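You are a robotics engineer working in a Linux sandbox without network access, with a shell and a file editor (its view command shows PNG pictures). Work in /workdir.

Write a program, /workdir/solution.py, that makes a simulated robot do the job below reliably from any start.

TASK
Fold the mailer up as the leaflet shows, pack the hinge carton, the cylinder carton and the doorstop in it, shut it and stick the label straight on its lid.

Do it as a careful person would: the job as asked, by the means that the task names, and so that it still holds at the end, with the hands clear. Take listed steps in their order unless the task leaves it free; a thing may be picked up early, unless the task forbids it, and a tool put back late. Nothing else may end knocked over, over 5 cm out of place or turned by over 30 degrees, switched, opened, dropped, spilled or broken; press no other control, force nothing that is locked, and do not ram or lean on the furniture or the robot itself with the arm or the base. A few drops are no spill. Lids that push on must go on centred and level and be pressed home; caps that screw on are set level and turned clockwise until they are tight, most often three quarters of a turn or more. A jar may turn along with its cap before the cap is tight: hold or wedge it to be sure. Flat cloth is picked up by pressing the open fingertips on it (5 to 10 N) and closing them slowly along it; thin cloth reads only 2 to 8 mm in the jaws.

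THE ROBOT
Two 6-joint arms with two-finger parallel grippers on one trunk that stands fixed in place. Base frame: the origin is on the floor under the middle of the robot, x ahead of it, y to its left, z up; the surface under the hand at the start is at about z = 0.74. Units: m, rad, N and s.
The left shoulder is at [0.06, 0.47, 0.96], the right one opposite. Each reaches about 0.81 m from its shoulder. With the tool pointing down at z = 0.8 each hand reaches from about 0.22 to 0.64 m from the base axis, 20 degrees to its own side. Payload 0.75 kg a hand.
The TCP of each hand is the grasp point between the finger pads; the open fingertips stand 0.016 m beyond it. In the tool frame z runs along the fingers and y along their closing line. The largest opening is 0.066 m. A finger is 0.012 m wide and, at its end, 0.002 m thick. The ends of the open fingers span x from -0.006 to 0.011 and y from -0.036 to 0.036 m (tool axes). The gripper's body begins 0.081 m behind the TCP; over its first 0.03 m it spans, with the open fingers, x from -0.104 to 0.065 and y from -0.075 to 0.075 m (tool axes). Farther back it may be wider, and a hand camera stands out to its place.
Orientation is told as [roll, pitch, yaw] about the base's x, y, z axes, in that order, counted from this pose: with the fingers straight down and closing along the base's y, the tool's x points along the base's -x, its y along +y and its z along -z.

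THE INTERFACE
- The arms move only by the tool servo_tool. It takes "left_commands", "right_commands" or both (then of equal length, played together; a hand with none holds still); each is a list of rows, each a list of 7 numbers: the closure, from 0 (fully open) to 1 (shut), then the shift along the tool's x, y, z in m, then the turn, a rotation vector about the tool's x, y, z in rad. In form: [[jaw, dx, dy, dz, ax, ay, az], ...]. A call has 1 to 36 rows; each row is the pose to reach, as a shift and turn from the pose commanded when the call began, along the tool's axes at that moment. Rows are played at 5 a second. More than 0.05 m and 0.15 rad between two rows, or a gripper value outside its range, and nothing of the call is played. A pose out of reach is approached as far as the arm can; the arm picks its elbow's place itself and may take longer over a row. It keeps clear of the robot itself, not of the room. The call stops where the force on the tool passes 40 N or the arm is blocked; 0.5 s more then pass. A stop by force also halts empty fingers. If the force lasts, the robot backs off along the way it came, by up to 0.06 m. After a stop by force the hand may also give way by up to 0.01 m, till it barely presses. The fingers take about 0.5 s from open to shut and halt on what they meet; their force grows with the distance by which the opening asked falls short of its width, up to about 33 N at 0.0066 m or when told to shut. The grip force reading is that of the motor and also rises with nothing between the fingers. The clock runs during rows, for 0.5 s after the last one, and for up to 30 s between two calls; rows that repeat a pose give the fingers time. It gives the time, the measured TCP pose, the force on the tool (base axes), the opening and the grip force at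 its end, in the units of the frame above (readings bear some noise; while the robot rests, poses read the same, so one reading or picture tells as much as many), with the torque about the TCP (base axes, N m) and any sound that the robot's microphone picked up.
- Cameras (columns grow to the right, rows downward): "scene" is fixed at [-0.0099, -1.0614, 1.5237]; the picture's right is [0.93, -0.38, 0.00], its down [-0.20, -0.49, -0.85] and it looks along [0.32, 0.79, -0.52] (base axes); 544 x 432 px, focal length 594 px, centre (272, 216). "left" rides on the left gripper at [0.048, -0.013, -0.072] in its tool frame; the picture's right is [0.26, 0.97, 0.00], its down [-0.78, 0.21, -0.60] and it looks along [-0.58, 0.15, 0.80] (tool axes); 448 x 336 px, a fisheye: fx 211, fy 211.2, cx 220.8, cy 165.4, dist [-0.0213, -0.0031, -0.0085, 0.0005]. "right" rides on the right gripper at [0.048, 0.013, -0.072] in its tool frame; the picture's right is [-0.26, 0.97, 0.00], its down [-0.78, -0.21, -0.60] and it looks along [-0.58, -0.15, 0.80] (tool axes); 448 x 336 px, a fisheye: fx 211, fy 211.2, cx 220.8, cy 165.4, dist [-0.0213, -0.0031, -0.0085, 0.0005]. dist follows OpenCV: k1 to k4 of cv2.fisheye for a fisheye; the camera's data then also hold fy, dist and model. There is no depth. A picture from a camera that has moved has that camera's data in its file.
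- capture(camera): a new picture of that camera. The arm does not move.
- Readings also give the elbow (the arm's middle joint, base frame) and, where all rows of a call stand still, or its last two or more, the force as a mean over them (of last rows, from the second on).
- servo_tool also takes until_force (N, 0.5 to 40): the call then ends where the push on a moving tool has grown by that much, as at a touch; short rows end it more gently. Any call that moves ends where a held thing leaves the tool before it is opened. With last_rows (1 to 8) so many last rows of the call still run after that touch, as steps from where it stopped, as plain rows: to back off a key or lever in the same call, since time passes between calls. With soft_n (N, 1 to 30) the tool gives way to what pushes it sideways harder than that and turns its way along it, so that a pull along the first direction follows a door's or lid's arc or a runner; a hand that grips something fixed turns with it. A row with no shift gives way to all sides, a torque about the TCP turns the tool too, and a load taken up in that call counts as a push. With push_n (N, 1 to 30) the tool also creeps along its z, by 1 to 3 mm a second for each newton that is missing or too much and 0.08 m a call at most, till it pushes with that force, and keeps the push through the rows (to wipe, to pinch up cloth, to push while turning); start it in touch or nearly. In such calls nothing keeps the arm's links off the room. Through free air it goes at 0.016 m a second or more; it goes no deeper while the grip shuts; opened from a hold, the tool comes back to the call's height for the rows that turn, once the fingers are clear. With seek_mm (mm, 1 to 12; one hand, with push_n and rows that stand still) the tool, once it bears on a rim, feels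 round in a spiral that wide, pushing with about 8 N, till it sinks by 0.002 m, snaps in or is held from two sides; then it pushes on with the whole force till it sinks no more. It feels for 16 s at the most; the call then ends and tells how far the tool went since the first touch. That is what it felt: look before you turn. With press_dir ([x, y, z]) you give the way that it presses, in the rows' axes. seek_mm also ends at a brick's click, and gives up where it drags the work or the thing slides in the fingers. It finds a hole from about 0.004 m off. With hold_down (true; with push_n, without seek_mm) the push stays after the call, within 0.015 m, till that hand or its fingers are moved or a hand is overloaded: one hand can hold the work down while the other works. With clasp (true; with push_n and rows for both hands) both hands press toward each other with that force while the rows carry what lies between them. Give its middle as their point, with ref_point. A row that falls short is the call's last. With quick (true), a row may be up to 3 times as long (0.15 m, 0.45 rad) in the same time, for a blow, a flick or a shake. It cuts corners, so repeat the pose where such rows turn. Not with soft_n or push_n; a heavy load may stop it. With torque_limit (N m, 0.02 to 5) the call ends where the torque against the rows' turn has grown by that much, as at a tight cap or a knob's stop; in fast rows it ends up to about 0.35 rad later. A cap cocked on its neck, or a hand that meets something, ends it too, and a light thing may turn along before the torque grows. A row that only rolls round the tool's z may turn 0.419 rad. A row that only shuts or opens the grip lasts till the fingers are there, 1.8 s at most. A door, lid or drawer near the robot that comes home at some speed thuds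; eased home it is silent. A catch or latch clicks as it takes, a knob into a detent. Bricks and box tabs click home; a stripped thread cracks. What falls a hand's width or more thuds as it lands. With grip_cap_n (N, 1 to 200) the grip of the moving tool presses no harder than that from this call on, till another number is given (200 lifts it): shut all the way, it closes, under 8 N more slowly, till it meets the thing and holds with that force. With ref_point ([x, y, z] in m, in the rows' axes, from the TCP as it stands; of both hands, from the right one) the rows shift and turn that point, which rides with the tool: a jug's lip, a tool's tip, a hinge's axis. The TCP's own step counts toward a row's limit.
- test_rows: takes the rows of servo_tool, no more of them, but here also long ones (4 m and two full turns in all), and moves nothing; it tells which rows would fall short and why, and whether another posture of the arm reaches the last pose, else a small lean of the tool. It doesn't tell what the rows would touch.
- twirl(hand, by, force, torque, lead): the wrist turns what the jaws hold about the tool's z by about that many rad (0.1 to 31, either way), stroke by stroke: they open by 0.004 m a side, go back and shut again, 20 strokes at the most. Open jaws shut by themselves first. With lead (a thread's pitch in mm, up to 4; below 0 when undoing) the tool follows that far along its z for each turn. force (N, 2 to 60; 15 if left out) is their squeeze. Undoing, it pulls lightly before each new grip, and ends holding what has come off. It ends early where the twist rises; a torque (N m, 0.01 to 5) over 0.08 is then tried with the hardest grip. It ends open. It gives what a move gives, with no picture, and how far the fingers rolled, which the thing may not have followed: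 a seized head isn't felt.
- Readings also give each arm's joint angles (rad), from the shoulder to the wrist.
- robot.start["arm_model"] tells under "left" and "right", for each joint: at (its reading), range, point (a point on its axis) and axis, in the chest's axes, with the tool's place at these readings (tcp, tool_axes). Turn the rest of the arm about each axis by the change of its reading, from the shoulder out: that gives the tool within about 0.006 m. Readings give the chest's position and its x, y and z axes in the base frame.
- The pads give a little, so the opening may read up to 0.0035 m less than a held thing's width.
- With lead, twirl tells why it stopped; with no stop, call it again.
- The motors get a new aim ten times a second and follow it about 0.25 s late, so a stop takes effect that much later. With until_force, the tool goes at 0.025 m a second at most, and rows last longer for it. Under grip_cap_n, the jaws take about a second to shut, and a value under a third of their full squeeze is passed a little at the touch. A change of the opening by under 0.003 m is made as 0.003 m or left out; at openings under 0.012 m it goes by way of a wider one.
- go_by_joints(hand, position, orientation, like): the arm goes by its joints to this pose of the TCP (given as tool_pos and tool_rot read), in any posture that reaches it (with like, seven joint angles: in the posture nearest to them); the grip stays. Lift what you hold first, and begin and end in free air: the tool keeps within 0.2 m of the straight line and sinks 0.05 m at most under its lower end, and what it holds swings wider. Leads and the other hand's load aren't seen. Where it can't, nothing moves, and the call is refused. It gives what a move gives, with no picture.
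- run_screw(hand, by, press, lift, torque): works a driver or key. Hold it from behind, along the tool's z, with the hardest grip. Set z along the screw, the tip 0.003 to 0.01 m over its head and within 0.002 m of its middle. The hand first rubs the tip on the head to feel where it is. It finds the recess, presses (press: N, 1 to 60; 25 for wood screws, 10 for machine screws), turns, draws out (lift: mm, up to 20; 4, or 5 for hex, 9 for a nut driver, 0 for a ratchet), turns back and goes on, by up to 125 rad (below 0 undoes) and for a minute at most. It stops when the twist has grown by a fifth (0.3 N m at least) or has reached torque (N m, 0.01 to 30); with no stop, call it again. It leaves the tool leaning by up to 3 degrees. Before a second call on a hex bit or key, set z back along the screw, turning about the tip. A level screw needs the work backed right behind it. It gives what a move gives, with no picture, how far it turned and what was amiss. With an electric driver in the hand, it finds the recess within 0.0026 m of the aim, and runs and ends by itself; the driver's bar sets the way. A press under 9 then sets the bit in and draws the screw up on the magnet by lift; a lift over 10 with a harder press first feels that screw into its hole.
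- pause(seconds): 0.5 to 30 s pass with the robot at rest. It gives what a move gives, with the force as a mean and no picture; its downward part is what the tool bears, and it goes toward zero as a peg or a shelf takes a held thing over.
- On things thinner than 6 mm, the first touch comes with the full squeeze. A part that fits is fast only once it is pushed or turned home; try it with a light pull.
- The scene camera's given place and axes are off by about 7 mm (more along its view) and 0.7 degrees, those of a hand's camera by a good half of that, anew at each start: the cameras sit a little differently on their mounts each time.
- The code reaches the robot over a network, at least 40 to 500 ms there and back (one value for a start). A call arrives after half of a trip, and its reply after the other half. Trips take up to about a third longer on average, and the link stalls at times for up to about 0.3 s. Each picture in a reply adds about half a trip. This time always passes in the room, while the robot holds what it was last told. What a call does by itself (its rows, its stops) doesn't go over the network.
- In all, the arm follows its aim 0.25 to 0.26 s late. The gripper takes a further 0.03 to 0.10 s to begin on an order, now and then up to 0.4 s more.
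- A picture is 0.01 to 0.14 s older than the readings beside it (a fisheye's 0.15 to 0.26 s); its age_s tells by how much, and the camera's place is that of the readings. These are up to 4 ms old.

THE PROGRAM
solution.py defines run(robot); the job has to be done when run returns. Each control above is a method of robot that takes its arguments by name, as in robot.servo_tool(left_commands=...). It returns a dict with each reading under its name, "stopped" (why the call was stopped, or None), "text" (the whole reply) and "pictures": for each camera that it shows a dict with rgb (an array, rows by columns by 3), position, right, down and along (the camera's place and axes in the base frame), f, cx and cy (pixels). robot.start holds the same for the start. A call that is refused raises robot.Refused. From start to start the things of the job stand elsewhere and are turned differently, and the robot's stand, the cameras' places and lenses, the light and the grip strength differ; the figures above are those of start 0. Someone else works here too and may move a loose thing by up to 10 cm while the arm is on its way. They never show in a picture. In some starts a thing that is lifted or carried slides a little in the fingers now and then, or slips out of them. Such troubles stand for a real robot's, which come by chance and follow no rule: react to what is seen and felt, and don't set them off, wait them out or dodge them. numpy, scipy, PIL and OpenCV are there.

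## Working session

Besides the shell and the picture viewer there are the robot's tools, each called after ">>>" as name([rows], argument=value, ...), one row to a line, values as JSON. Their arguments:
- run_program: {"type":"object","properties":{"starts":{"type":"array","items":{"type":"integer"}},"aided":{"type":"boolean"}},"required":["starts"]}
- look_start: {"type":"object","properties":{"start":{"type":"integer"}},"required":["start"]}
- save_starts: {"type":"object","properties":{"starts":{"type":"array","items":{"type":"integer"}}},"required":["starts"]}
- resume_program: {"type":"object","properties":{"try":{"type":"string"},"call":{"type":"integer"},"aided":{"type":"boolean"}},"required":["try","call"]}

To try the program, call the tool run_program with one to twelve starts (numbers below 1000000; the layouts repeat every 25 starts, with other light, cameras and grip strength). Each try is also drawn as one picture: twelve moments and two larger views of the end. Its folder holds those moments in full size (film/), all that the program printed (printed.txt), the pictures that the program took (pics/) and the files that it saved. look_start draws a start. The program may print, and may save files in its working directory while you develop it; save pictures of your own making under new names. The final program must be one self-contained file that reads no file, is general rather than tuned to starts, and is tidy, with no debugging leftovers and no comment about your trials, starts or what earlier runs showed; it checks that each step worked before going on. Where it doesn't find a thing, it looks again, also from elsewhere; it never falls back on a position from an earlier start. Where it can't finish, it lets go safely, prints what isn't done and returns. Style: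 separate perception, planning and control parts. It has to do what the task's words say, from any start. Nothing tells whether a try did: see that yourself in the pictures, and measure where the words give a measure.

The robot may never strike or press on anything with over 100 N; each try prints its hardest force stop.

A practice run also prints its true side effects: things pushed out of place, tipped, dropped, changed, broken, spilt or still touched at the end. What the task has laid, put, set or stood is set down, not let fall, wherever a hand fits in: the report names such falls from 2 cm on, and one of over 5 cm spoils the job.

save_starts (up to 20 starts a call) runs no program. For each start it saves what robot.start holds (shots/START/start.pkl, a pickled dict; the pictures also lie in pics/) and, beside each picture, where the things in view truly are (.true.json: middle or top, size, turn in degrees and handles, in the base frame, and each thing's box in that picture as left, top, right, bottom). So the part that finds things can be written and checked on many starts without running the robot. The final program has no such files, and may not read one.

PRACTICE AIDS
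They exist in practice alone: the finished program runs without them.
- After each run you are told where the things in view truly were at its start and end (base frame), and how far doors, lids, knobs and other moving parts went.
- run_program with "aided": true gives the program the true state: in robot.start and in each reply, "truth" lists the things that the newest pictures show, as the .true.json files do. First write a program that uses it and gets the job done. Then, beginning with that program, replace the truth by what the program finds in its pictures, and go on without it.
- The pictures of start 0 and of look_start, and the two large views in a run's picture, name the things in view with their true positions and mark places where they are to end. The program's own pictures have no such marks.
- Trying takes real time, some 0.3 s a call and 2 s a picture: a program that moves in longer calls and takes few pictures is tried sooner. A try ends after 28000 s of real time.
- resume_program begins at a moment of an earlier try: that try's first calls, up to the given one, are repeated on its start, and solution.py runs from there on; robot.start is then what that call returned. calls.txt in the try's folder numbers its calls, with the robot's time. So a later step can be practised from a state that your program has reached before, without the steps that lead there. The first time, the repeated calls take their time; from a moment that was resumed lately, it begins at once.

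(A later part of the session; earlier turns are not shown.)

```bash
cd /workdir; sed -n 1,40p runs/074_start22/log.txt | cut -c1-200; echo ....; sed -n 6,50p runs/074_start17/log.txt | cut -c1-200; cat dev/job.py
```

```text
== 0 find everything call 0 t=0 real 0
  fit hinge carton 0.94 [394. 416.  -3.] d[-0. -2. -0.] z0.749 t0
  fit cylinder carton 0.91 [490. 228. -60.] d[ 0. -2. -0.] z0.75 t0
  fit doorstop 0.92 [354. 326.   0.] d[-0. -3.  0.] z0.75 t0
  fit label 0.68 [ 511. -279.  -35.] d[-1. -2. -0.] z0.815 t0
== 1 fold the back wall call 21 t=28 real 70
    22 idle right moved [0. 0. 4.] Fz-2
  fit cylinder carton 0.96 [488. 229. -60.] d[-2. -1.  0.] z0.75 t0
    28 pick:266<clear_way:304 l at[299. 147.   4.] off[ 0.  1. -1.] o41.6 Fz5
    29 pick:267<clear_way:304 l at[297. 147.  37.] off[-1.  1. -3.] o41.6 Fz-6
  [30] stopped in row 4 (left hand): the held thing left the tool; the commanded pose is now the measured one
    31 put:276<park:295 l at[300. 148.  75.] off[ 0. -1.  1.] o7.3 Fz-0
Setback, trying to fold the back wall: stopped in row 4 (left hand): the held thing left the tool; the commanded pose is now the measured one.
== 1 fold the back wall AGAIN call 31 t=58 real 90
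  fit cylinder carton 0.96 [488. 231. -59.] d[-1. -2.  0.] z0.75 t0
    37 pick:266<clear_way:304 l at[298. 147.   2.] off[-0. -1. -3.] o41.6 Fz2
    38 pick:267<clear_way:304 l at[297. 148.  34.] off[-2.  0. -6.] o41.6 Fz-7
    41 put:282<park:295 l at[437. 235.   2.] off[-1.  1. -3.] o41.6 Fz4
    42 put:284<park:295 l at[436. 235.   1.] off[-1.  1. -6.] o48.6 Fz-4
  fit doorstop 0.91 [355. 328.   0.] d[ 1. -1.  0.] z0.75 t0
    52 pick:266<clear_way:304 l at[199. 275.   6.] off[ 3. -2.  1.] o36.1 Fz4
    53 pick:267<clear_way:304 l at[195. 277.  37.] off[-1.  1. -2.] o36.1 Fz-9
    58 put:282<park:295 l at[168. 431.   5.] off[ 3. -1.  1.] o36.1 Fz10
    59 put:284<park:295 l at[165. 431.   6.] off[ 0. -0. -1.] o45.1 Fz-4
    60 put:285<park:295 l at[164. 432.  62.] off[-1.  0. -2.] o45.1 Fz-8
  [64] drag:331<prepare:315 lr 0.92 0.87 [238.  11.  15.] d[-0. -1. -0.]
    66 drag:336<prepare:315 lr at[ 96. 128.   2.] off[ 1. -0.  4.] o64.8 Fz15
    67 drag:337<prepare:315 lr at[191. 122.   2.] off[-4. -6.  5.] o66.0 Fz8
  [70] drag:342<prepare:315 lr 0.90 0.92 [282.  45.   6.] d[-0. -2. -0.]
  [74] drag:331<prepare:315 lr 0.91 0.85 [281.  45.   6.] d[-1. -2. -0.]
    76 drag:336<prepare:315 lr at[ -0. 125.   2.] off[-0.  0.  3.] o66.0 Fz12
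    77 drag:337<prepare:315 lr at[ 29. 132.   2.] off[-2. -3.  4.] o65.8 Fz9
  [80] drag:342<prepare:315 lr 0.87 0.83 [298.  55.   2.] d[-0. -2.  1.]
  [83] hold_down:374<fold_wall:403 r 0.88 [298.  54.   1.] d[ 0. -3.  0.]
    84 hold_down:375<fold_wall:403 r at[   0. -212.   15.] off[ 0. -0.  2.] o66.0 Fz3
    85 hold_down:376<fold_wall:403 r at[   2. -211.    4.] off[2. 1. 6.] o66.0 Fz16
    felt right -1.0
    86 hold_down:378<fold_wall:403 r at[   1. -212.    3.] off[1. 0. 6.] o66.0 Fz19
  [88] fold_wall:405<attempt:174 l 0.84 [299.  55.   1.] d[ 1. -2. -1.]
    89 prise:386<fold_wall:407 l at[ 96. 131.  17.] off[1. 0. 3.] o66.0 Fz4
....
== 1 fold the back wall call 21 t=29 real 79
    22 idle right moved [-0.  1.  3.] Fz-2
  fit hinge carton 0.97 [546. 265. -29.] d[ 1. -1. -0.] z0.749 t0
    30 pick:266<clear_way:304 l at[238. 167.   1.] off[-0. -0. -4.] o51.4 Fz6
    31 pick:267<clear_way:304 l at[237. 168.  37.] off[-0.  1. -2.] o51.4 Fz-5
    34 put:282<park:295 l at[274. 267.   3.] off[-1. -0. -1.] o51.4 Fz1
    35 put:284<park:295 l at[275. 267.   4.] off[ 1. -1. -2.] o59.4 Fz-2
  fit cylinder carton 0.97 [321. 400.  49.] d[ 2. -2. -0.] z0.75 t0
    44 pick:266<clear_way:304 l at[ 13. 296.   6.] off[ 3. -1.  1.] o41.6 Fz6
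    45 pick:267<clear_way:304 l at[ 10. 297.  38.] off[-1. -1. -2.] o41.6 Fz-6
  [46] stopped in row 1 (left hand): the held thing left the tool; the commanded pose is now the measured one
    47 put:276<park:295 l at[  7. 304.  40.] off[ 0.  0. -0.] o0.0 Fz0
Setback, trying to fold the back wall: stopped in row 1 (left hand): the held thing left the tool; the commanded pose is now the measured one.
    48 let_go:76<attempt:178 l at[  7. 303.  40.] off[ 0.  0. -0.] o16.0 Fz-0
== 1 fold the back wall AGAIN call 49 t=85 real 118
    50 pick:257<clear_way:304 l at[  4. 302.  74.] off[-3. -1. -1.] o65.9 Fz4
  fit cylinder carton 0.97 [321. 399.  48.] d[ 3. -1.  0.] z0.75 t0
    58 pick:266<clear_way:304 l at[ 12. 296.   4.] off[ 2.  0. -1.] o41.6 Fz3
    59 pick:267<clear_way:304 l at[  9. 296.  38.] off[-2.  0. -2.] o41.6 Fz-6
  [60] stopped in row 4 (left hand): the held thing left the tool; the commanded pose is now the measured one
    61 put:276<park:295 l at[-58. 365.  36.] off[ 0. -0.  0.] o0.0 Fz-2
Setback, trying to fold the back wall: stopped in row 4 (left hand): the held thing left the tool; the commanded pose is now the measured one.
    62 let_go:76<attempt:178 l at[-58. 366.  36.] off[-0. -0.  0.] o16.0 Fz-1
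== 1 fold the back wall AGAIN call 63 t=104 real 131
  [66] hold_down:374<fold_wall:403 r 0.89 [304. 103.  -1.] d[ 3. -2. -0.]
    67 hold_down:375<fold_wall:403 r at[   1. -212.   13.] off[ 1. -1.  0.] o65.9 Fz3
    68 hold_down:376<fold_wall:403 r at[   2. -211.    4.] off[2. 0. 7.] o65.9 Fz21
    felt right -1.3
    69 hold_down:378<fold_wall:403 r at[   2. -211.    3.] off[2. 0. 8.] o65.9 Fz25
  [71] fold_wall:405<attempt:174 l 0.84 [307. 103.  -1.] d[ 6. -3. -0.]
    72 prise:386<fold_wall:407 l at[ 95. 131.  14.] off[0. 0. 1.] o65.9 Fz4
    73 prise:387<fold_wall:407 l at[ 95. 130.   5.] off[-0. -0.  2.] o65.9 Fz10
    felt left 0.7
    74 prise:389<fold_wall:407 l at[ 94. 123.   7.] off[-1.  2.  1.] o65.9 Fz3
    75 prise:390<fold_wall:407 l at[ 94. 124.   3.] off[-1.  0.  6.] o65.9 Fz19
    76 prise:391<fold_wall:407 l at[ 95. 124.   3.] off[0. 1. 6.] o64.5 Fz21
    77 prise:392<fold_wall:407 l at[ 96. 119.  19.] off[1. 0. 7.] o60.3 Fz12
  [79] prise:395<fold_wall:407 l 0.91 [306. 105.  -1.] d[ 4. -1. -0.] LbE=10
    82 fold_wall:412<attempt:174 l at[ 95. 138.  14.] off[-0. -0. -0.] o29.6 Fz4
    84 fold_wall:414<attempt:174 l at[ 44. 122.  39.] off[3. 1. 5.] o5.9 Fz1
    87 fold_wall:418<attempt:174 r at[  -1. -215.   62.] off[ 1. -1. -3.] o65.9 Fz-6
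    88 idle right moved [-0.  1.  2.] Fz-4
  [93] fold_wall:406<attempt:174 lr 0.81 0.79 [304. 107.  -1.] d[ 4. -1.  0.] b=63 LbE=3? Lw=-0/-3
== 2 fold the front wall call 93 t=172 real 212
    94 idle right moved [-0.  2.  2.] Fz-5
"""dev: run the job with logging against the truth, checkpoints and recorded views"""
import sys,traceback; sys.path.insert(0,'/workdir/dev')
import harness; from harness import *
LOG=[None]
def log(*a,**k):
    if LOG[0] is None: LOG[0]=open('log.txt','w')
    print(*a,**k,file=LOG[0],flush=True)
sol.print=harness.print=log
Sites.__getstate__=lambda s:{k:v for k,v in s.__dict__.items() if k!='steps'}
Sites.__setstate__=lambda s,d:s.__dict__.update(d,steps=STEPS)
AB=lambda n:n.replace('left ','L').replace('right ','R').replace(' ear','E').replace('front','f').replace('back','b').replace('outer','o').replace('inner','i').replace('wing','w')
def tangles(f):
    A={k:v['now'] for k,v in f.items() if 'now' in v}
    m=f.get('mailer')
    if m and m['tilt']<2:
        R=turn(-EZ*(m['yaw']+90)*DEG)
        def ang(part):
            for h in HANDS:
                e=f.get(f'{h} {part}')
                if e and 'axis' in e:
                    a=R@np.array(e['axis'])*SIDE[h]; return a
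        a=ang('front ear')
        if a is not None: A.setdefault('front',np.arctan2(-a[2],a[0])/DEG)
        a=ang('back ear')
        if a is not None: A.setdefault('back',np.arctan2(a[2],a[0])/DEG)
        a=ang('wing')
        if a is not None:
            t=np.arctan2(a[2],a[0])/DEG; t+=360*(t<-90)
            if 'back' in A: A.setdefault('lid',t-A['back'])
    return A
def caller(skip=('move','stroke','goto','travel','observe','view_from','rise','check','see','inspect','changing','stand_by')):
    return '<'.join([f'{f.name}:{f.lineno}' for f in traceback.extract_stack() if 'e_job' in f.filename and f.name not in skip+('achieve','work')][::-1][:2])
look0=Rig.look; VIEWS=[]
def look(s,name):
    s.robot.fresh={}; v=look0(s,name); v.truth=dict(s.robot.fresh); v.no=s.robot.n; return v
Rig.look=look
def report(job,views,ok):
    m=job.mailer; T={}
    for v in views: T.update(v.truth or {})
    out=f'  [{job.rig.robot.n}] {caller()} {"".join(v.name[0] for v in views)} {"" if ok else "LOST "}{" ".join("%.2f"%x for x in SH[-len(views):])} {np.round(m.place*[1e3,1e3,57.3])}'
    if 'mailer' in T:
        t=T['mailer']; out+=f" d{np.round(np.r_[m.place[:2]*1e3-np.array(t['centre'][:2])*1e3,wrap(m.place[2]-(t['yaw']+90)*DEG)/DEG])}"+(f" TILT{t['tilt']}" if t['tilt']>1 else '')
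    A=tangles(T)
    for k in HINGES:
        e,t=m.degrees(k),A.get(k)
        if k in job.locked and (t is None or abs(t-e)<4): continue
        if abs(e)>2 or (t is not None and abs(t)>2): out+=f' {AB(k)}={e:.0f}'+('' if t is None else '' if abs(t-e)<2.5 else f'/{t:.0f}'+('!' if abs(t-e)>7 else ''))+('?' if t is None else '')
    log(out)
SH=[]; obs0=Estimator.observe
def eobs(s,*a): SH.append(obs0(s,*a)); return SH[-1]
Estimator.observe=eobs
wobs=Worker.observe
def observe(s,views,*a,**k):
    prior=(s.estimator.x.copy(),s.estimator.P.copy()); ok=wobs(s,views,*a,**k); report(s,views,ok)
    pickle.dump((views,prior,s.estimator,caller(),ok),open(f'obs_{s.rig.robot.n:04d}.pkl','wb')); return ok
Worker.observe=observe
refit0=Estimator.refit; JOB=[None]
def refit(s,views,doubtful,loose,reach):
    prior=(s.x.copy(),s.P.copy()); r=refit0(s,views,doubtful,loose,reach)
    if JOB[0]:
        report(JOB[0],views,r>.6); pickle.dump((views,prior,s,'inspect'+caller(),True),open(f'obs_{JOB[0].rig.robot.n:04d}.pkl','wb'))
    return r
Estimator.refit=refit
fit0=Thing.fit
def fit(s,views,place,*a,**k):
    r=fit0(s,views,place,*a,**k); T={}
    for v in views: T.update(getattr(v,'truth',None) or {})
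    t=T.get(s.name); d=''
    if t and s.place is not None: d=f" d{np.round(np.r_[s.place[:2]*1e3-np.array(t['centre'][:2])*1e3,wrap(s.place[2]-(t['yaw']+90*(s.name=='label'))*DEG,np.pi)/DEG*(not s.round)])} z{t['centre'][2]} t{t['tilt']}"
    log(f'  fit {s.name} {r:.2f} {None if s.place is None else np.round(s.place*[1e3,1e3,57.3])}{d}')
    if len(views)<3: pickle.dump((views,s,place),open(f'fit_{views[-1].no:04d}.pkl','wb'))
    return r
Thing.fit=fit
match0=Thing.match
def match(s,views,plane,place):
    p,r=match0(s,views,plane,place)
    if s.name=='label' and 'fit' not in [f.name for f in traceback.extract_stack()]:
        T={}
        for v in views: T.update(v.truth or {})
        t=T.get('label'); m=T.get('mailer'); log(f"  label {r:.2f} {np.round(p*[1e3,1e3,57.3],1)} true {t and (t['centre'],t['yaw'],t['tilt'])} {m and (m['centre'],m['yaw'])}")
        pickle.dump((views,s,plane,p),open(f'label_{views[-1].no:04d}.pkl','wb'))
    return p,r
Thing.match=match
send0=Rig._send
def send(s,steps,options):
    r=send0(s,steps,options); h=list(steps[0])[0]; a=s.arms[h]
    if a.touching or r or len(steps)==3:
        B=s.estimator.mailer.base; log(f'    {s.robot.n} {caller()} {"".join(k[0] for k in steps[0])} at{np.round(B.inverse()(s.tip(h).p)*1e3)} off{np.round(B.R.T@(s.tip(h).p-s.aim(h).p)*1e3)} o{a.opening*1e3:.1f} Fz{a.force[2]:.0f}')
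    for k in HANDS:
        if k not in steps[0]:
            z=s.tip(k).p.copy()
            if k in LAST and np.linalg.norm(z-LAST[k])>.0015: log(f'    {s.robot.n} idle {k} moved {np.round((z-LAST[k])*1e3)} Fz{s.arms[k].force[2]:.0f}')
        LAST[k]=s.tip(k).p.copy()
    return r
LAST={}
def peek(job,tag,cams=('scene','left','right')):
    r=job.rig.robot; r.fresh={}
    for c in cams: cv2.imwrite(f'peek_{tag}_{c}.png',np.asarray(r.capture(camera=c)['pictures'][c]['rgb'])[...,::-1])
    m=r.fresh.get('mailer'); log(f'  PEEK {tag}',m and (m['centre'],m['yaw']+90,m['tilt']),' '.join(f'{AB(k)}={v:.0f}' for k,v in tangles(r.fresh).items() if abs(v)>1))
Rig._send=send
felt0=Rig.felt
def felt(s,h,z):
    b=s.tip(h).p[2]; felt0(s,h,z); log(f'    felt {h} {(s.tip(h).p[2]-b)*1e3:.1f}')
Rig.felt=felt
class Done(BaseException): pass
def go(robot,resume=None,until=None,tries=None,patch=None):
    """resume: (run number, step index) ; until: last step index"""
    t0=time.time()
    if resume:
        c=[pickle.load(open(glob.glob(f'/workdir/runs/{a}/ck_{b}.pkl')[0],'rb')) for a,b in (resume if isinstance(resume,list) else [resume])]
        job,n=min(c,key=lambda j:sum(np.abs(np.array(robot.start[h+'_joint angles'])[Kinematics.JOINTS]-j[0].rig.arms[h].q).sum() for h in HANDS)); job.rig.robot=Logged(robot,n)
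    else: job=Job(Logged(robot))
    JOB[0]=job
    if tries: job.TRIES=tries
    if patch: patch(job)
    names=list(job.steps()); att=Job.attempt; S=[]
    def attempt(s,name):
        k=names.index(name); a=s.tries[name]
        if until is not None and k>until: raise Done
        r=s.rig.robot; s.rig.robot=None; pickle.dump((s,r.n),open(f'ck_{k}{"abcdef"[a-1] if a else ""}.pkl','wb')); s.rig.robot=r
        log(f'== {k} {name} {"AGAIN " if a else ""}call {r.n} t={r.time:.0f} real {time.time()-t0:.0f}')
        if a: S.append(f'{k}x{a+1}')
        att(s,name)
    Job.attempt=attempt
    try: job.work(); left=job.undone(); res=f'FAILED at {left[0]}' if left else 'complete'
    except Done: res='until'
    except Exception: log(traceback.format_exc()); res='CRASH '+traceback.format_exc()[-300:]
    r=job.rig.robot; job.rig.robot=None; pickle.dump((job,r.n),open('ck_end.pkl','wb'))
    log(f'== end {res} call {r.n} t={r.time:.0f} real {time.time()-t0:.0f}'); print(res,*S)
```

```bash
cd /workdir; ls runs/074_start22 | grep -v pkl; sed -n 95,175p runs/074_start20/log.txt | cut -c1-210
```

```text
calls.txt
film
film.png
log.txt
pics
printed.txt
solution.py
  [149] fold_wall:405<attempt:174 l 0.89 [358.  82.   1.] d[ 1. -1. -1.] b=59 LbE=1
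    150 prise:386<fold_wall:407 l at[-95. 131.  13.] off[-0.  1.  1.] o64.4 Fz3
    151 prise:387<fold_wall:407 l at[-97. 131.   5.] off[-1.  2.  3.] o65.2 Fz17
    felt left -1.1
    152 prise:389<fold_wall:407 l at[-95. 124.   5.] off[-0.  3.  0.] o64.4 Fz2
    153 prise:390<fold_wall:407 l at[-94. 123.   2.] off[ 1. -0.  4.] o64.6 Fz12
    154 prise:391<fold_wall:407 l at[-94. 123.   1.] off[ 1. -0.  4.] o62.7 Fz16
    155 prise:392<fold_wall:407 l at[-93. 120.  18.] off[2. 1. 4.] o61.0 Fz12
  [157] prise:395<fold_wall:407 l 0.88 [359.  82.   1.] d[ 1. -1. -1.] b=58 LfE=11
    163 fold_wall:412<attempt:174 l at[-93. 139.  16.] off[2. 1. 1.] o30.0 Fz5
    165 fold_wall:414<attempt:174 l at[-43. 126.  32.] off[-2.  5. -2.] o6.5 Fz3
    165 idle right moved [2. 0. 1.] Fz15
    168 fold_wall:418<attempt:174 r at[  -1. -214.   64.] off[ 0. -1. -0.] o65.9 Fz-5
    169 idle right moved [1. 1. 2.] Fz-3
    172 idle left moved [ 1. -2.  2.] Fz-4
  [174] fold_wall:406<attempt:174 lr 0.84 0.86 [367.  83.  -1.] d[ 0. -1. -1.] f=66/69 b=56 lid=-2/0 LfE=-1
== 3 fold the left front ear call 174 t=324 real 400
    175 idle right moved [0. 0. 2.] Fz-4
  [177] hold_down:374<fold_ear:425 r 0.90 [369.  83.  -1.] d[ 2. -1. -1.] f=67 b=56 lid=-2 LfE=-2
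    178 hold_down:375<fold_ear:425 r at[   1. -200.   15.] off[1. 0. 2.] o65.9 Fz4
    179 hold_down:376<fold_ear:425 r at[   1. -199.    2.] off[1. 1. 6.] o65.7 Fz13
    felt right 0.7
    180 hold_down:378<fold_ear:425 r at[   1. -199.    3.] off[1. 1. 8.] o65.7 Fz18
  [181] fold_ear:426<attempt:174 l 0.85 [368.  85.  -1.] d[ 1. -0. -1.] f=66 b=55 LfE=-1
    185 fold_ear:434<attempt:174 r at[   1. -203.   62.] off[ 0. -1. -2.] o65.9 Fz-5
    186 idle right moved [1. 1. 2.] Fz-6
    189 idle left moved [ 1. -2.  3.] Fz-4
  [191] fold_ear:430<attempt:174 lr 0.81 0.86 [369.  84.  -1.] d[ 0. -1. -0.] f=54 b=56 LfE=84/82
== 4 fold the left back ear call 191 t=356 real 427
  [194] hold_down:374<fold_ear:425 r 0.92 [371.  84.  -1.] d[ 2. -1. -0.] f=55 b=55 LfE=84/82
    195 hold_down:375<fold_ear:425 r at[  -0. -199.   14.] off[-0.  1.  1.] o65.9 Fz2
    196 hold_down:376<fold_ear:425 r at[   1. -198.    4.] off[1. 2. 8.] o65.9 Fz14
    felt right -0.8
    197 hold_down:378<fold_ear:425 r at[   1. -198.    3.] off[1. 2. 8.] o65.9 Fz18
  [198] fold_ear:426<attempt:174 l 0.82 [369.  85.  -1.] d[ 0. -0. -0.] f=55 b=55 LfE=85/82
    203 fold_ear:434<attempt:174 r at[   1. -202.   62.] off[-1. -1. -2.] o65.9 Fz-6
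    203 idle left moved [-1.  1. -1.] Fz-4
    204 idle right moved [1. 1. 4.] Fz-4
  [210] fold_ear:430<attempt:174 lr 0.82 0.84 [369.  82.  -1.] d[ 0. -2. -0.] f=54 b=47 lid=-2/0 LfE=85/82 LbE=85/82
== 5 fold the right front ear call 210 t=399 real 464
  [213] hold_down:374<fold_ear:425 l 0.91 [370.  83.  -1.] d[ 1. -1.  0.] f=54 b=47 lid=-2/0 LfE=85/82 LbE=85/82
    214 hold_down:375<fold_ear:425 l at[  0. 200.  15.] off[ 0. -0.  2.] o65.9 Fz2
    215 hold_down:376<fold_ear:425 l at[ -1. 201.   2.] off[-1.  1.  3.] o65.9 Fz13
    felt left 1.3
    216 hold_down:378<fold_ear:425 l at[ -1. 201.   3.] off[-1.  1.  5.] o65.9 Fz18
  [217] fold_ear:426<attempt:174 r 0.87 [369.  82.  -1.] d[-0. -2.  0.] f=54 b=46 LfE=85/82 LbE=83
    221 fold_ear:434<attempt:174 l at[ -0. 202.  66.] off[-1.  2. -2.] o65.9 Fz-6
  [227] fold_ear:430<attempt:174 lr 0.82 0.87 [369.  83.  -1.] d[-0. -1. -0.] f=53 b=46 LfE=85/81 LbE=84 RfE=90/84
== 6 fold the right back ear call 227 t=430 real 490
    228 idle right moved [1. 1. 2.] Fz-3
  [231] drag:331<prepare:315 lr 0.69 0.84 [369.  84.  -1.] d[ 0. -0. -0.] f=53 b=46 LfE=85/81 LbE=84 RfE=91/84
    233 drag:336<prepare:315 lr at[ 30. 201.   2.] off[-0.  1.  4.] o65.9 Fz15
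  [234] stopped in row 2 (right hand): the force on the tool passed its limit at 44 N (the readings are from after the stop); the commanded pose is now the measured one
    234 drag:337<prepare:315 lr at[ 30. 202.   6.] off[0. 0. 0.] o65.9 Fz3
Setback, trying to fold the right back ear: stopped in row 2 (right hand): the force on the tool passed its limit at 44 N (the readings are from after the stop); the commanded pose is now the measured one.
    235 let_go:76<attempt:178 l at[ 30. 201.   6.] off[-0. -1. -0.] o65.9 Fz2
    237 let_go:76<attempt:178 r at[   5. -159.   13.] off[-0. -2. -0.] o65.4 Fz0
== 6 fold the right back ear AGAIN call 238 t=447 real 505
    239 drag:329<prepare:315 l at[ 30. 201.  47.] off[-0.  1. -6.] o65.9 Fz3
    239 idle right moved [0. 0. 1.] Fz-6
    240 drag:329<prepare:315 r at[  -3. -170.   50.] off[-3. -5. -3.] o65.9 Fz2
  [242] drag:331<prepare:315 lr 0.75 0.87 [371.  88.  -1.] d[ 1. -1. -1.] f=53 b=46 LfE=85/81 LbE=84 RfE=91/84
  [244] stopped in row 4 (right hand): the force on the tool passed its limit at 40 N (the readings are from after the stop); the commanded pose is now the measured one
    244 drag:336<prepare:315 lr at[ 32. 200.   4.] off[0. 0. 0.] o65.4 Fz6
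Setback, trying to fold the right back ear: stopped in row 4 (right hand): the force on the tool passed its limit at 40 N (the readings are from after the stop); the commanded pose is now the measured one.
    245 let_go:76<attempt:178 l at[ 31. 199.   4.] off[-0. -1. -0.] o65.7 Fz2
    247 let_go:76<attempt:178 r at[   0. -167.   14.] off[0. 0. 0.] o65.9 Fz0
    248 idle left moved [ 1. -0.  1.] Fz-5
== 6 fold the right back ear AGAIN call 248 t=459 real 517
    249 drag:329<prepare:315 l at[ 29. 200.  51.] off[-1.  0. -2.] o65.9 Fz4
    250 drag:329<prepare:315 r at[   1. -165.   52.] off[ 1.  0. -1.] o65.9 Fz2
  [252] drag:331<prepare:315 lr 0.71 0.88 [373.  92.  -0.] d[ 0. -0. -0.] f=53 b=46 LfE=85/81 LbE=84 RfE=91/84
    254 drag:336<prepare:315 lr at[ 30. 201.   3.] off[-0.  1.  5.] o65.9 Fz18
  [255] stopped in row 2 (right hand): the force on the tool passed its limit at 40 N (the readings are from after the stop); the commanded pose is now the measured one
    255 drag:337<prepare:315 lr at[ 29. 202.   4.] off[0. 0. 0.] o65.9 Fz0
Setback, trying to fold the right back ear: stopped in row 2 (right hand): the force on the tool passed its limit at 40 N (the readings are from after the stop); the commanded pose is now the measured one.
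    256 let_go:76<attempt:178 l at[ 29. 202.   4.] off[ 0. -0.  0.] o65.9 Fz1
    258 let_go:76<attempt:178 r at[   6. -160.   14.] off[0. 0. 0.] o65.9 Fz1
    258 idle left moved [ 0. -0.  2.] Fz-5
== end FAILED at fold the right back ear call 259 t=472 real 532
```

```bash
cd /workdir; awk '/^== 9 /{p=1} p' runs/074_start4/log.txt | cut -c1-210; echo; echo ======; awk '/^== 15 /{p=1} p' runs/074_start18/log.txt | cut -c1-210
```

```text
== 9 pack the hinge carton call 388 t=696 real 753
    390 idle right moved [1. 0. 2.] Fz-4
  fit hinge carton 0.96 [437. 471. 119.] d[-0. -3.  0.] z0.749 t0
    397 pick:266<pack:539 l at[ 37. 479.   5.] off[ 1. -1. -0.] o51.4 Fz5
    398 pick:267<pack:539 l at[ 34. 480.  37.] off[-2.  0. -3.] o51.4 Fz-7
  [399] stopped in row 2 (left hand): the held thing left the tool; the commanded pose is now the measured one
    400 pack:545<attempt:174 l at[ 35. 480.  90.] off[ 0. -0.  0.] o7.8 Fz0
Setback, trying to pack the hinge carton: stopped in row 2 (left hand): the held thing left the tool; the commanded pose is now the measured one.
== 9 pack the hinge carton AGAIN call 400 t=717 real 766
  fit hinge carton 0.96 [436. 473. 119.] d[-0. -3.  0.] z0.749 t0
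    407 pick:266<pack:539 l at[ 35. 481.   4.] off[ 0.  0. -1.] o51.4 Fz5
    408 pick:267<pack:539 l at[ 33. 482.  37.] off[-2.  1. -2.] o51.4 Fz-8
    416 put:282<pack:546 l at[ 3. 39. 10.] off[1. 1. 3.] o51.4 Fz10
    417 put:284<pack:546 l at[ 2. 39.  7.] off[ 0.  2. -2.] o59.6 Fz-2
  fit hinge carton 0.93 [366.  36.  -6.] d[-5. -1. -0.] z0.752 t0
== 10 pack the cylinder carton call 421 t=754 real 800
  fit cylinder carton 0.96 [601. 337.  90.] d[-1. -5. -0.] z0.75 t0
    432 pick:266<pack:539 l at[211. 359.   3.] off[-0. -1. -2.] o41.4 Fz5
    433 pick:267<pack:539 l at[208. 361.  32.] off[-3.  1. -7.] o41.4 Fz-7
    434 pack:545<attempt:174 l at[210. 359.  86.] off[-1. -0. -4.] o41.4 Fz-6
    442 put:282<pack:546 l at[  1. -41.   4.] off[-1.  2. -3.] o41.4 Fz2
    443 put:284<pack:546 l at[  2. -43.   7.] off[-0.  0. -2.] o49.6 Fz-1
  fit cylinder carton 0.94 [356. -45.  -5.] d[-4. -2.  0.] z0.753 t0
== 11 pack the doorstop call 447 t=812 real 841
    449 pack:533<attempt:174 l at[ 0. -8. 91.] off[-2. -1.  1.] o0.0 Fz1
  [450] pack:534<attempt:174 l 0.71 [356.  -3.  -5.] d[-7. -2.  0.]
    451 pack:535<attempt:174 l at[ 5. -6. 33.] off[ 3. -0.  3.] o0.0 Fz3
    452 pack:536<attempt:174 l at[ 5. -5.  9.] off[3. 1. 1.] o0.0 Fz3
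  fit doorstop 0.94 [256. 441.   0.] d[ 2. -1. -0.] z0.75 t0
    463 pick:266<pack:539 l at[-136.  434.    5.] off[2. 0. 0.] o36.3 Fz6
    464 pick:267<pack:539 l at[-138.  433.   38.] off[-0.  0. -2.] o36.3 Fz-7
    471 put:282<pack:546 l at[ 1. -3.  6.] off[-1.  3. -1.] o36.3 Fz5
    472 put:284<pack:546 l at[ 2. -5.  6.] off[-0.  1. -3.] o45.1 Fz-2
  fit doorstop 0.94 [361.  -7.  -5.] d[-6. -2. -0.] z0.753 t0
== 12 fold the left wing call 476 t=857 real 877
  [479] pinch_lid:556<fold_wing:570 r 0.83 [358.  -4.  -5.] d[-5. -0.  0.] lid=-2 Lw=-0
    484 pinch_lid:559<fold_wing:570 r at[ 65. -60. 178.] off[0. 2. 2.] o2.2 Fz0
  [485] fold_wing:571<attempt:174 l 0.66 [358.  -6.  -5.] d[-5. -2. -0.] Lw=-0
    488 idle right moved [ 2. -2. -0.] Fz0
    491 idle right moved [-0. -2.  0.] Fz-0
  [497] fold_wing:574<attempt:174 lr 0.72 0.77 [360.  -9.  -5.] d[-5. -1.  0.] Lw=90/87
== 13 fold the right wing call 497 t=903 real 926
  [500] pinch_lid:556<fold_wing:570 l 0.88 [360.  -9.  -5.] d[-5. -1.  0.] Lw=89/87
    503 pinch_lid:559<fold_wing:570 l at[ 64.  61. 178.] off[-0. -1.  2.] o2.2 Fz3
  [504] fold_wing:571<attempt:174 r 0.76 [361.  -9.  -5.] d[-4. -1.  0.] Lw=88
    507 idle left moved [2. 1. 1.] Fz-0
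  [515] fold_wing:574<attempt:174 lr 0.71 0.77 [363.  -8.  -5.] d[-4. -2. -0.] Lw=89 Rw=88
== 14 fold the tuck flap call 515 t=941 real 968
    516 idle right moved [1. 1. 1.] Fz-2
  [517] pinch_lid:556<fold_tuck:582 l 0.88 [363.  -8.  -5.] d[-4. -2. -0.] Lw=89 Rw=89/86
    521 pinch_lid:559<fold_tuck:582 l at[ 63.  62. 177.] off[-2. -0.  0.] o2.2 Fz0
    522 idle left moved [-0. -0.  2.] Fz-1
  [523] fold_tuck:584<attempt:174 r 0.75 [364.  -6.  -5.] d[-4.  0.  1.] Lw=89 Rw=89/86
    527 fold_tuck:588<attempt:174 r at[ 65. -78. 210.] off[0. 0. 0.] o1.9 Fz3
    530 fold_tuck:592<attempt:174 r at[-47. -79. 150.] off[-23.  -1. -24.] o1.9 Fz-0
    531 fold_tuck:592<attempt:174 r at[-24. -77. 173.] off[-0.  1. -1.] o1.9 Fz0
    533 fold_tuck:594<attempt:174 r at[ -23. -124.  175.] off[1. 1. 1.] o13.7 Fz-6
    537 idle left moved [ 0. -1.  1.] Fz-0
  [539] fold_tuck:585<attempt:174 lr 0.78 0.76 [365.  -8.  -5.] d[-4. -1. -0.] lid=29/26 tuck=44 Lw=87 Rw=88
== 15 shut the lid call 539 t=984 real 1022
Setback, trying to shut the lid: the left arm cannot reach [0.4 0.  0.8].
== 15 shut the lid AGAIN call 539 t=984 real 1022
Setback, trying to shut the lid: the left arm cannot reach [0.4 0.  0.8].
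== 15 shut the lid AGAIN call 539 t=984 real 1022
Setback, trying to shut the lid: the left arm cannot reach [0.4 0.  0.8].
== end FAILED at shut the lid call 539 t=984 real 1022

======
== 15 shut the lid call 473 t=852 real 920
    474 idle right moved [0. 2. 3.] Fz-3
    475 shut_lid:599<attempt:174 l at[65. 30. 29.] off[-0.  2. -4.] o54.4 Fz-6
    475 idle right moved [0. 1. 2.] Fz-3
  [476] shut_lid:600<attempt:174 r 0.75 [360.   9.  -2.] d[-2.  4.  0.] lid=28 tuck=44 Lw=86 Rw=88
    477 idle left moved [ 0. -0.  2.] Fz-6
    478 shut_lid:604<attempt:174 r at[-46.  16.  75.] off[0. 0. 0.] o39.2 Fz3
    479 shut_lid:605<attempt:174 r at[-47.  16.  65.] off[0. 0. 4.] o39.2 Fz5
    482 idle right moved [0. 0. 3.] Fz-4
  [487] shut_lid:603<attempt:174 lr 0.85 0.82 [360.   9.  -2.] d[-2.  2. -0.] lid=95/91 tuck=83/88 Lw=89 Rw=89
== 16 stick the label on call 487 t=882 real 955
  fit label 0.91 [ 480. -303.    3.] d[-1.  5. -1.] z0.815 t0
  label 0.93 [ 0.5 -3.6  0.3] true ([0.36, 0.004, 0.883], -23.0, 55) ([0.362, 0.007, 0.741], -92.0)
  [502] lay_label:653<stick_label:679 r 0.88 [358.  11.  -2.] d[-4.  4. -0.]
    503 lay_label:659<stick_label:679 r at[  0. -17. 127.] off[-2. -1. -3.] o0.2 Fz0
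    507 lay_label:661<stick_label:679 r at[-24. -17.  74.] off[-2. -1. -3.] o0.2 Fz2
  [508] stopped in row 6 (left hand): the force on the tool passed its limit at 46 N (the readings are from after the stop) (hand on the other arm); the commanded pose is now the measured one
    509 lay_label:662<stick_label:679 l at[ -4. 136. 119.] off[-2.  1. -1.] o61.6 Fz-4
    509 idle right moved [-1.  1.  1.] Fz2
Setback, trying to stick the label on: stopped in row 6 (left hand): the force on the tool passed its limit at 46 N (the readings are from after the stop) (hand on the other arm); the commanded pose is now the 
    510 let_go:76<attempt:178 l at[ -4. 137. 119.] off[-3.  2. -2.] o65.6 Fz-3
    510 idle right moved [-1.  1. -1.] Fz2
    512 let_go:76<attempt:178 r at[-25. -16.  73.] off[-3.  1. -4.] o16.4 Fz0
    512 idle left moved [ 0. -0.  2.] Fz-5
== 16 stick the label on AGAIN call 513 t=926 real 1004
    514 idle right moved [-1.  1.  2.] Fz-5
  [519] find_label_on_lid:670<stick_label:675 lr 0.90 0.82 [356.  11.  -3.] d[-2.  4. -0.]
  label 0.90 [ -2.2 -16.4   1.7] true ([0.354, -0.008, 0.804], -93.0, 2) ([0.358, 0.007, 0.741], -93.0)
  [525] find_label_on_lid:670<stick_label:680 lr 0.81 0.82 [356.  10.  -3.] d[-2.  3. -0.]
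  label 0.93 [ -2.4 -15.7   0.1] true ([0.354, -0.008, 0.804], -93.0, 2) ([0.358, 0.007, 0.741], -93.0)
    526 idle right moved [-1. -1. -1.] Fz-1
    529 stick_label:689<attempt:174 r at[ -4. -12.  63.] off[-2.  4.  3.] o8.8 Fz10
    532 stick_label:689<attempt:174 r at[ -2. -13.  64.] off[1. 3. 4.] o42.4 Fz8
    535 stick_label:689<attempt:174 r at[-24. -13.  64.] off[-1.  3.  3.] o8.2 Fz4
    538 stick_label:689<attempt:174 r at[-36. -12.  63.] off[-1.  4.  2.] o41.8 Fz3
    541 stick_label:689<attempt:174 r at[ 24. -12.  65.] off[-1.  3.  5.] o42.2 Fz10
    544 stick_label:689<attempt:174 r at[ 25. -12.  65.] off[-0.  3.  5.] o7.6 Fz6
    546 idle right moved [0. 1. 2.] Fz-5
  [551] find_label_on_lid:670<stick_label:691 lr 0.81 0.81 [357.  10.  -3.] d[-1.  3. -0.]
  label 0.93 [ -2.8 -16.1  -0.8] true ([0.355, -0.008, 0.804], -93.0, 2) ([0.358, 0.007, 0.741], -93.0)
== end complete call 551 t=971 real 1035
```

```bash
cd /workdir; cat dev/check.py | head -80; sed -n 150,375p src/a_geometry.py
```

```text
"""dev: clearance of planned holds (mailer frame) from panels, table, stand, other hand; reach; drawing"""
import sys; sys.path.insert(0,'/workdir/dev')
from harness import *
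from layouts import Fake
from scipy.spatial import ConvexHull
FLAT=Mailer((0,0,0),{k:0 for k in HINGES}); DOWN=Pose((0,0,-TABLE_Z))
def panel_points(p):
    g=np.mgrid[-.13:.31:.002,-.24:.24:.002].reshape(2,-1).T
    g=g[p.outside_by(g)<=0]
    c=p.corners[:,:2]; e=np.vstack([np.linspace(a,b,int(np.linalg.norm(b-a)/.001)+2) for a,b in zip(c,np.roll(c,-1,0))])
    g=np.vstack([g,e]); return np.vstack([np.c_[g,np.zeros(len(g))],np.c_[g,np.full(len(g),CARD)]])
PTS={n:panel_points(p) for n,p in PANELS.items()}
PN=['f+','b+','f-','b-','body','neck','d405','eye']
def hulls(op): return [ConvexHull(p).equations for p in gripper_parts(op)]
def clear(hold,m,limit=.008):
    out=[]; H=hulls(hold.opening); parts=gripper_parts(hold.opening)
    for n in PANELS:
        q=(hold.inverse()@DOWN@m.frame[n])(PTS[n]); best=[]
        for k,E in enumerate(H):
            lo,hi=parts[k].min(0)-limit,parts[k].max(0)+limit
            w=q[((q>lo)&(q<hi)).all(1)]
            if len(w):
                d=(w@E[:,:3].T+E[:,3]).max(1).min()
                if d<limit: best.append((d,PN[k]))
        out+=[f"{n.replace('left ','L').replace('right ','R')}:{k}{d*1e3:+.0f}" for d,k in sorted(best)[:2]]
    return out
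def surface(hold):
    P=[]
    for p in gripper_parts(hold.opening):
        s=np.linspace(0,1,9)[:,None,None,None]; P.append((p[:,None]*s+p[None]*(1-s)).reshape(-1,3))
    return hold(np.vstack(P))
def between(a,b):
    q=a.inverse()(surface(b)); r=b.inverse()(surface(a))
    return min(min((w@E[:,:3].T+E[:,3]).max(1).min() for E in hulls(h.opening)) for w,h in((q,a),(r,b)))
RIG=Rig(Fake(21))
def report(hand,keys,place=(.37,0,0),other=None,q=None):
    B=on_table(place[0],place[1],place[2]*DEG); q=RIG.estimator.joints_for(hand,B@keys[0][0]) if q is None else q
    if q is None: print('NOIK at first'); q=RIG.arms[hand].q
    prev=RIG.estimator.tip(hand,q)
    for hold,ang in keys:
        m=FLAT.folded(ang); g=B@hold; q0=q
        for s in np.linspace(0,1,12)[1:]:
            q1=RIG.estimator.joints_for(hand,Pose.toward(prev,g,s),q)
            if q1 is not None: q=q1
        prev=g
        S=surface(hold); W=B(S); low=W[W[:,2]<.86]
        body=hold(np.vstack(gripper_parts(hold.opening)[4:]))[:,2].min()
        print(f"{str(hold.p*1e3):22s} o{hold.opening*1e3:2.0f} z{S[:,2].min()*1e3:3.0f}/{body*1e3:3.0f} st{(low[:,0].min()-.175)*1e3 if len(low) else 999:4.0f}",
              'NOIK' if q1 is None else f"q3 {q[2]:.2f} q4 {q[3]:.1f} q5 {q[4]:.2f} q6 {q[5]:.1f}", f"oth{between(hold,other)*1e3:.0f}" if other is not None else '',*clear(hold,m))
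    return q
def render(items,views=((200,25),(270,0),(180,0),(180,89)),S=1.0,size=420,centre=(0,60,70)):
    rows=[]
    for holds,ang in items:
        m=FLAT.folded(ang); ims=[]
        for az,el in views:
            d=np.array([np.cos(az*DEG)*np.cos(el*DEG),np.sin(az*DEG)*np.cos(el*DEG),np.sin(el*DEG)]); r=unit(np.cross(EZ,d)); u=np.cross(d,r)
            px=lambda P:np.round(np.c_[(P*1e3-centre)@r,-(P*1e3-centre)@u]*S+size/2).astype(np.int32)
            im=np.full((size,size,3),255,np.uint8); faces=[]
            for n in PANELS: c=DOWN(m.corners(n)); faces.append((c.mean(0)@d-(1 if abs(c[:,2]).max()<.004 else 0),px(c),(110,170,215)))
            for h in holds:
                for p in gripper_parts(h.opening): c=h(p); faces.append((c.mean(0)@d,cv2.convexHull(px(c))[:,0],(120,120,120)))
            for _,c,col in sorted(faces,key=lambda f:f[0]):
                o=im.copy(); cv2.fillConvexPoly(o,c,col); im=cv2.addWeighted(im,.35,o,.65,0); cv2.polylines(im,[c],True,(0,0,0),1)
            ims.append(im)
        rows+=ims
    cv2.imwrite('/workdir/tmp/a.png',grid(rows,4))

    def __init__(self, model, chest):
        pick = lambda key: np.array(model[key], float)[self.JOINTS]
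        self.home, self.limits = pick("at"), pick("range")
        self.points, self.axes = pick("point") + chest, unit(pick("axis"))
        axes = Rotation.from_matrix(np.array(model["tool_axes"]).T).as_matrix()
        self.tool = Pose(np.array(model["tcp"]) + chest, axes)
        self.upright = self.chain(np.zeros(6))

    def chain(self, q):
        """The TCP's pose, and a point and the axis of each joint."""
        R, t = np.eye(3), np.zeros(3)
        points, axes = np.empty((6, 3)), np.empty((6, 3))
        for i in range(6):
            points[i], axes[i] = R @ self.points[i] + t, R @ self.axes[i]
            R = R @ turn(self.axes[i] * (q[i] - self.home[i]))
            t = points[i] - R @ self.points[i]
        return Pose(t, R) @ self.tool, points, axes

    def forward(self, q):
        return self.chain(q)[0]

    def jacobian(self, q, point=None):
        pose, points, axes = self.chain(q)
        point = pose.p if point is None else point
        return np.vstack([np.cross(axes, point - points).T, axes.T])

    def postures(self, p, R):
        """Joint angles, with the wrist bent down, for arrays of TCP poses. Out of reach, the elbow is straight."""
        upright, points, axes = self.upright
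        upper, fore, sense = points[2] - points[1], np.linalg.norm(points[4] - points[2]), np.sign(axes[0, 2])
        R = R @ upright.R.T
        x, y, z = np.moveaxis(p - R @ (upright.p - points[4]) - points[1], -1, 0)
        length, offset, out = np.linalg.norm(upper), np.arctan2(upper[0], upper[2]), np.hypot(x, y)
        bend = np.arccos(((out ** 2 + z ** 2 - length ** 2 - fore ** 2) / (2 * length * fore)).clip(-1, 1))
        lean = np.arctan2(out, z) - np.arctan2(fore * np.sin(bend), length + fore * np.cos(bend))
        c, s = np.cos(lean + bend), np.sin(lean + bend)
        forearm = np.stack([c * x / out, c * y / out, -s, -y / out, x / out, 0 * z, s * x / out, s * y / out, c], -1)
        M = forearm.reshape(R.shape) @ R
        return np.stack([sense * np.arctan2(y, x), lean - offset, bend + offset,
                         sense * np.arctan2(M[..., 1, 2], M[..., 0, 2]), np.arccos(M[..., 2, 2].clip(-1, 1)),
                         sense * np.arctan2(M[..., 2, 1], -M[..., 2, 0])], -1)

    def inverse(self, goal, near=None):
        """The joint angles that reach a pose, or None: those next to `near`, else with the wrist bent down."""
        q = self.postures(goal.p, goal.R)
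        if near is not None:
            both = [near + wrap(q - near), near + wrap(q * (1, 1, 1, 1, -1, 1) + (0, 0, 0, np.pi, 0, np.pi) - near)]
            q = min(both, key=lambda q: np.abs(q - near).sum())
        return q if q[2] > self.STRAIGHT and (self.limits[:, 0] < q).all() and (q < self.limits[:, 1]).all() else None


class Lens:
    """A pinhole or fisheye camera model; points and rays are in the camera's axes."""

    def __init__(self, data):
        self.focal = np.array([data["f"], data.get("fy", data["f"])], float)
        self.centre = np.array([data["cx"], data["cy"]], float)
        self.dist = np.array(data["dist"], float) if data.get("model") == "fisheye" else None

    def _stretch(self, angle):
        a2 = angle * angle
        return 1 + a2 * (self.dist[0] + a2 * (self.dist[1] + a2 * (self.dist[2] + a2 * self.dist[3])))

    def project(self, points):
        xy, z = points[..., :2], points[..., 2:]
        if self.dist is None:
            return self.centre + self.focal * xy / np.maximum(z, 1e-3)
        radius = np.linalg.norm(xy, axis=-1, keepdims=True) + 1e-12
        angle = np.arctan2(radius, z)
        return self.centre + self.focal * xy / radius * angle * self._stretch(np.minimum(angle, 1.2))

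    def rays(self, pixels):
        xy = (np.asarray(pixels, float) - self.centre) / self.focal
        if self.dist is None:
            return unit(np.concatenate([xy, np.ones_like(xy[..., :1])], -1))
        radius = np.linalg.norm(xy, axis=-1, keepdims=True) + 1e-12
        angle = radius
        for _ in range(8):
            angle = radius / self._stretch(np.minimum(angle, 1.2))
        return np.concatenate([np.sin(angle) * xy / radius, np.cos(angle)], -1)


def block(x, y, z):
    return np.array([(a, b, c) for a in x for b in y for c in z], float) * MM


def gripper_parts(opening):
    """Convex pieces of the gripper, as corner points in the frame of the fingertips."""
    parts = []
    for side in (1, -1):
        sections = (((-5, 5), 2, 0), ((-24, 14), 20, -46), ((-35, 25), 28, -68))
        finger = np.vstack([block(x, (0, side * thick), (z,)) for x, thick, z in sections])
        parts.append(finger + EY * side * opening / 2)
        parts.append(block((-28, 20), (0, side * 30), (-68, -90)) + EY * side * opening / 2)
    parts.append(block((-40, 30), (-76, 76), (-84, -128)))
    parts.append(block((-35, 25), (-30, 30), (-128, -240)))
    parts.append(block((-110, -40), (-22, 22), (-95, -143)))
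    parts.append(block((30, 60), (-25, 25), (-78, -108)))
    return parts


def box_cloud(corners, step=0.02):
    """Points all over a box given by its eight corners, in the order of `block`."""
    spans = corners[[4, 2, 1]] - corners[0]
    shares = np.stack(np.meshgrid(*(np.linspace(0, 1, int(np.linalg.norm(span) / step) + 2) for span in spans)), -1)
    shares = shares.reshape(-1, 3)
    return corners[0] + shares[((shares == 0) | (shares == 1)).any(1)] @ spans


CARD = 2.8 * MM          # thickness of the card
HINGES = ["front", "back", "lid", "tuck"] + [
    f"{hand} {part}" for hand in HANDS
    for part in ("front ear", "back ear", "outer", "top", "inner", "wing")]
EARS = [name for name in HINGES if name.endswith(" ear")]


class Panel:
    """One stiff piece of the blank. It is described as it lies flat, in the mailer's frame:
    the origin under the middle of the floor, x toward the lid, y to the left."""

    def __init__(self, name, parent, hinge, outward, outline):
        self.name, self.parent = name, parent
        self.outward = np.array([*outward, 0.0])
        self.pivot = np.array([*hinge, 0.0]) * MM + EZ * CARD / 2
        self.axis = np.cross(self.outward, EZ)
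        flat = np.array(outline, np.float32)
        hull = cv2.convexHull(flat, clockwise=False)[:, 0].astype(float) * MM
        along = unit(np.roll(hull, -1, 0) - hull)
        self.normals = np.column_stack([along[:, 1], -along[:, 0]])
        self.offsets = (self.normals * hull).sum(1)
        self.corners = np.column_stack([hull, np.full(len(hull), CARD / 2)])
        grid = np.mgrid[-0.126:0.3:0.014, -0.238:0.24:0.014, CARD / 2:CARD].reshape(3, -1).T
        rim = [np.linspace(a, b, int(np.linalg.norm(b - a) / 0.01) + 1, endpoint=False)
               for a, b in zip(self.corners, np.roll(self.corners, -1, 0))]
        self.outline = np.vstack([side[::4] for side in rim])
        self.cloud = np.vstack(rim + [grid[self.outside_by(grid) < -0.004]])

    def outside_by(self, flat_points):
        """How far points of the panel's plane lie outside its outline."""
        return (flat_points[..., :2] @ self.normals.T - self.offsets).max(-1)


def make_panels():
    def both(half):
        return half + [(x, -y) for x, y in half]

    panels = [
        Panel("floor", None, (0, 0), (0, 0), both([(-61.5, 103.2), (61.5, 103.2)])),
        Panel("front", "floor", (-61.5, 0), (-1, 0), both([(-61.5, 100), (-124.5, 100)])),
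        Panel("back", "floor", (61.5, 0), (1, 0), both([(61.5, 100), (124.7, 100)])),
        Panel("lid", "back", (124.7, 0), (1, 0), both([(124.7, 92), (244.3, 92)])),
        Panel("tuck", "lid", (244.3, 0), (1, 0),
              both([(244.3, 87), (278, 87), (289, 84), (297, 76), (300, 65)]))]
    ear = [(65, 100), (65, 152), (68.5, 155.4), (107.4, 155.4), (120.5, 132.6), (122.8, 100)]
    wing = [(127, 92), (128, 100), (131.5, 108.5), (137.5, 116.5), (145.5, 123.7),
            (162.6, 136.3), (177.5, 145), (218.5, 145), (237, 92)]
    for hand, s in SIDE.items():
        def add(part, parent, hinge, outline):
            panels.append(Panel(f"{hand} {part}", parent, (0, s * hinge), (0, s),
                                [(x, s * y) for x, y in outline]))

        def band(x0, y0, x1, y1):
            return [(-x0, y0), (x0, y0), (x1, y1), (-x1, y1)]

        add("front ear", "front", 100, [(-x, y) for x, y in ear])
        add("back ear", "back", 100, ear)
        add("outer", "floor", 103.2, band(62.5, 103.2, 62.5, 166.4))
        add("top", f"{hand} outer", 166.4, band(58.3, 166.4, 58.3, 173.3))
        add("inner", f"{hand} top", 173.3, band(58.3, 173.3, 55.3, 232.6))
        add("wing", "lid", 92, wing)
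    return {panel.name: panel for panel in panels}


PANELS = make_panels()


class Mailer:
    """The mailer's shape: where its floor lies and how far each crease is folded."""

    def __init__(self, place, angles):
        self.place = np.array(place, float)
        self.angle = dict(angles)
        self.base = on_table(*self.place)
        self.frame = {"floor": self.base}
        for name in HINGES:
            panel = PANELS[name]
            self.frame[name] = self.frame[panel.parent] @ about(panel.pivot, panel.axis * self.angle[name])

    def folded(self, changes):
        """The same mailer with some creases at other angles (in degrees)."""
        return Mailer(self.place, {**self.angle, **{k: v * DEG for k, v in changes.items()}})

    def degrees(self, name):
        return self.angle[name] / DEG

    def hinge(self, name):
        return self.frame[name](PANELS[name].pivot), self.frame[name].R @ PANELS[name].axis

    def corners(self, name):
        return self.frame[name](PANELS[name].corners)

    def outlines(self):
        return [self.frame[name](panel.outline) for name, panel in PANELS.items()]

    def cloud(self):
        return np.vstack([self.frame[name](panel.cloud) for name, panel in PANELS.items()])

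    def cast(self, origin, rays):
        """For each panel (rows) and ray (columns), the distance at which the ray meets it."""
        hits = np.full((len(PANELS), len(rays)), np.inf)
        for row, (name, panel) in enumerate(PANELS.items()):
            frame = self.frame[name]
            start, way = frame.R.T @ (origin - frame.p), rays @ frame.R
            face = CARD if start[2] > CARD / 2 else 0.0
            reach = (face - start[2]) / np.where(np.abs(way[:, 2]) < 1e-9, 1e-9, way[:, 2])
            inside = (reach > 0) & (panel.outside_by(start + way * reach[:, None]) < 0)
            hits[row, inside] = reach[inside]
        return hits


def carried_by(name):
    """The creases that move a panel."""
    return [] if name == "floor" else [name] + carried_by(PANELS[name].parent)
```

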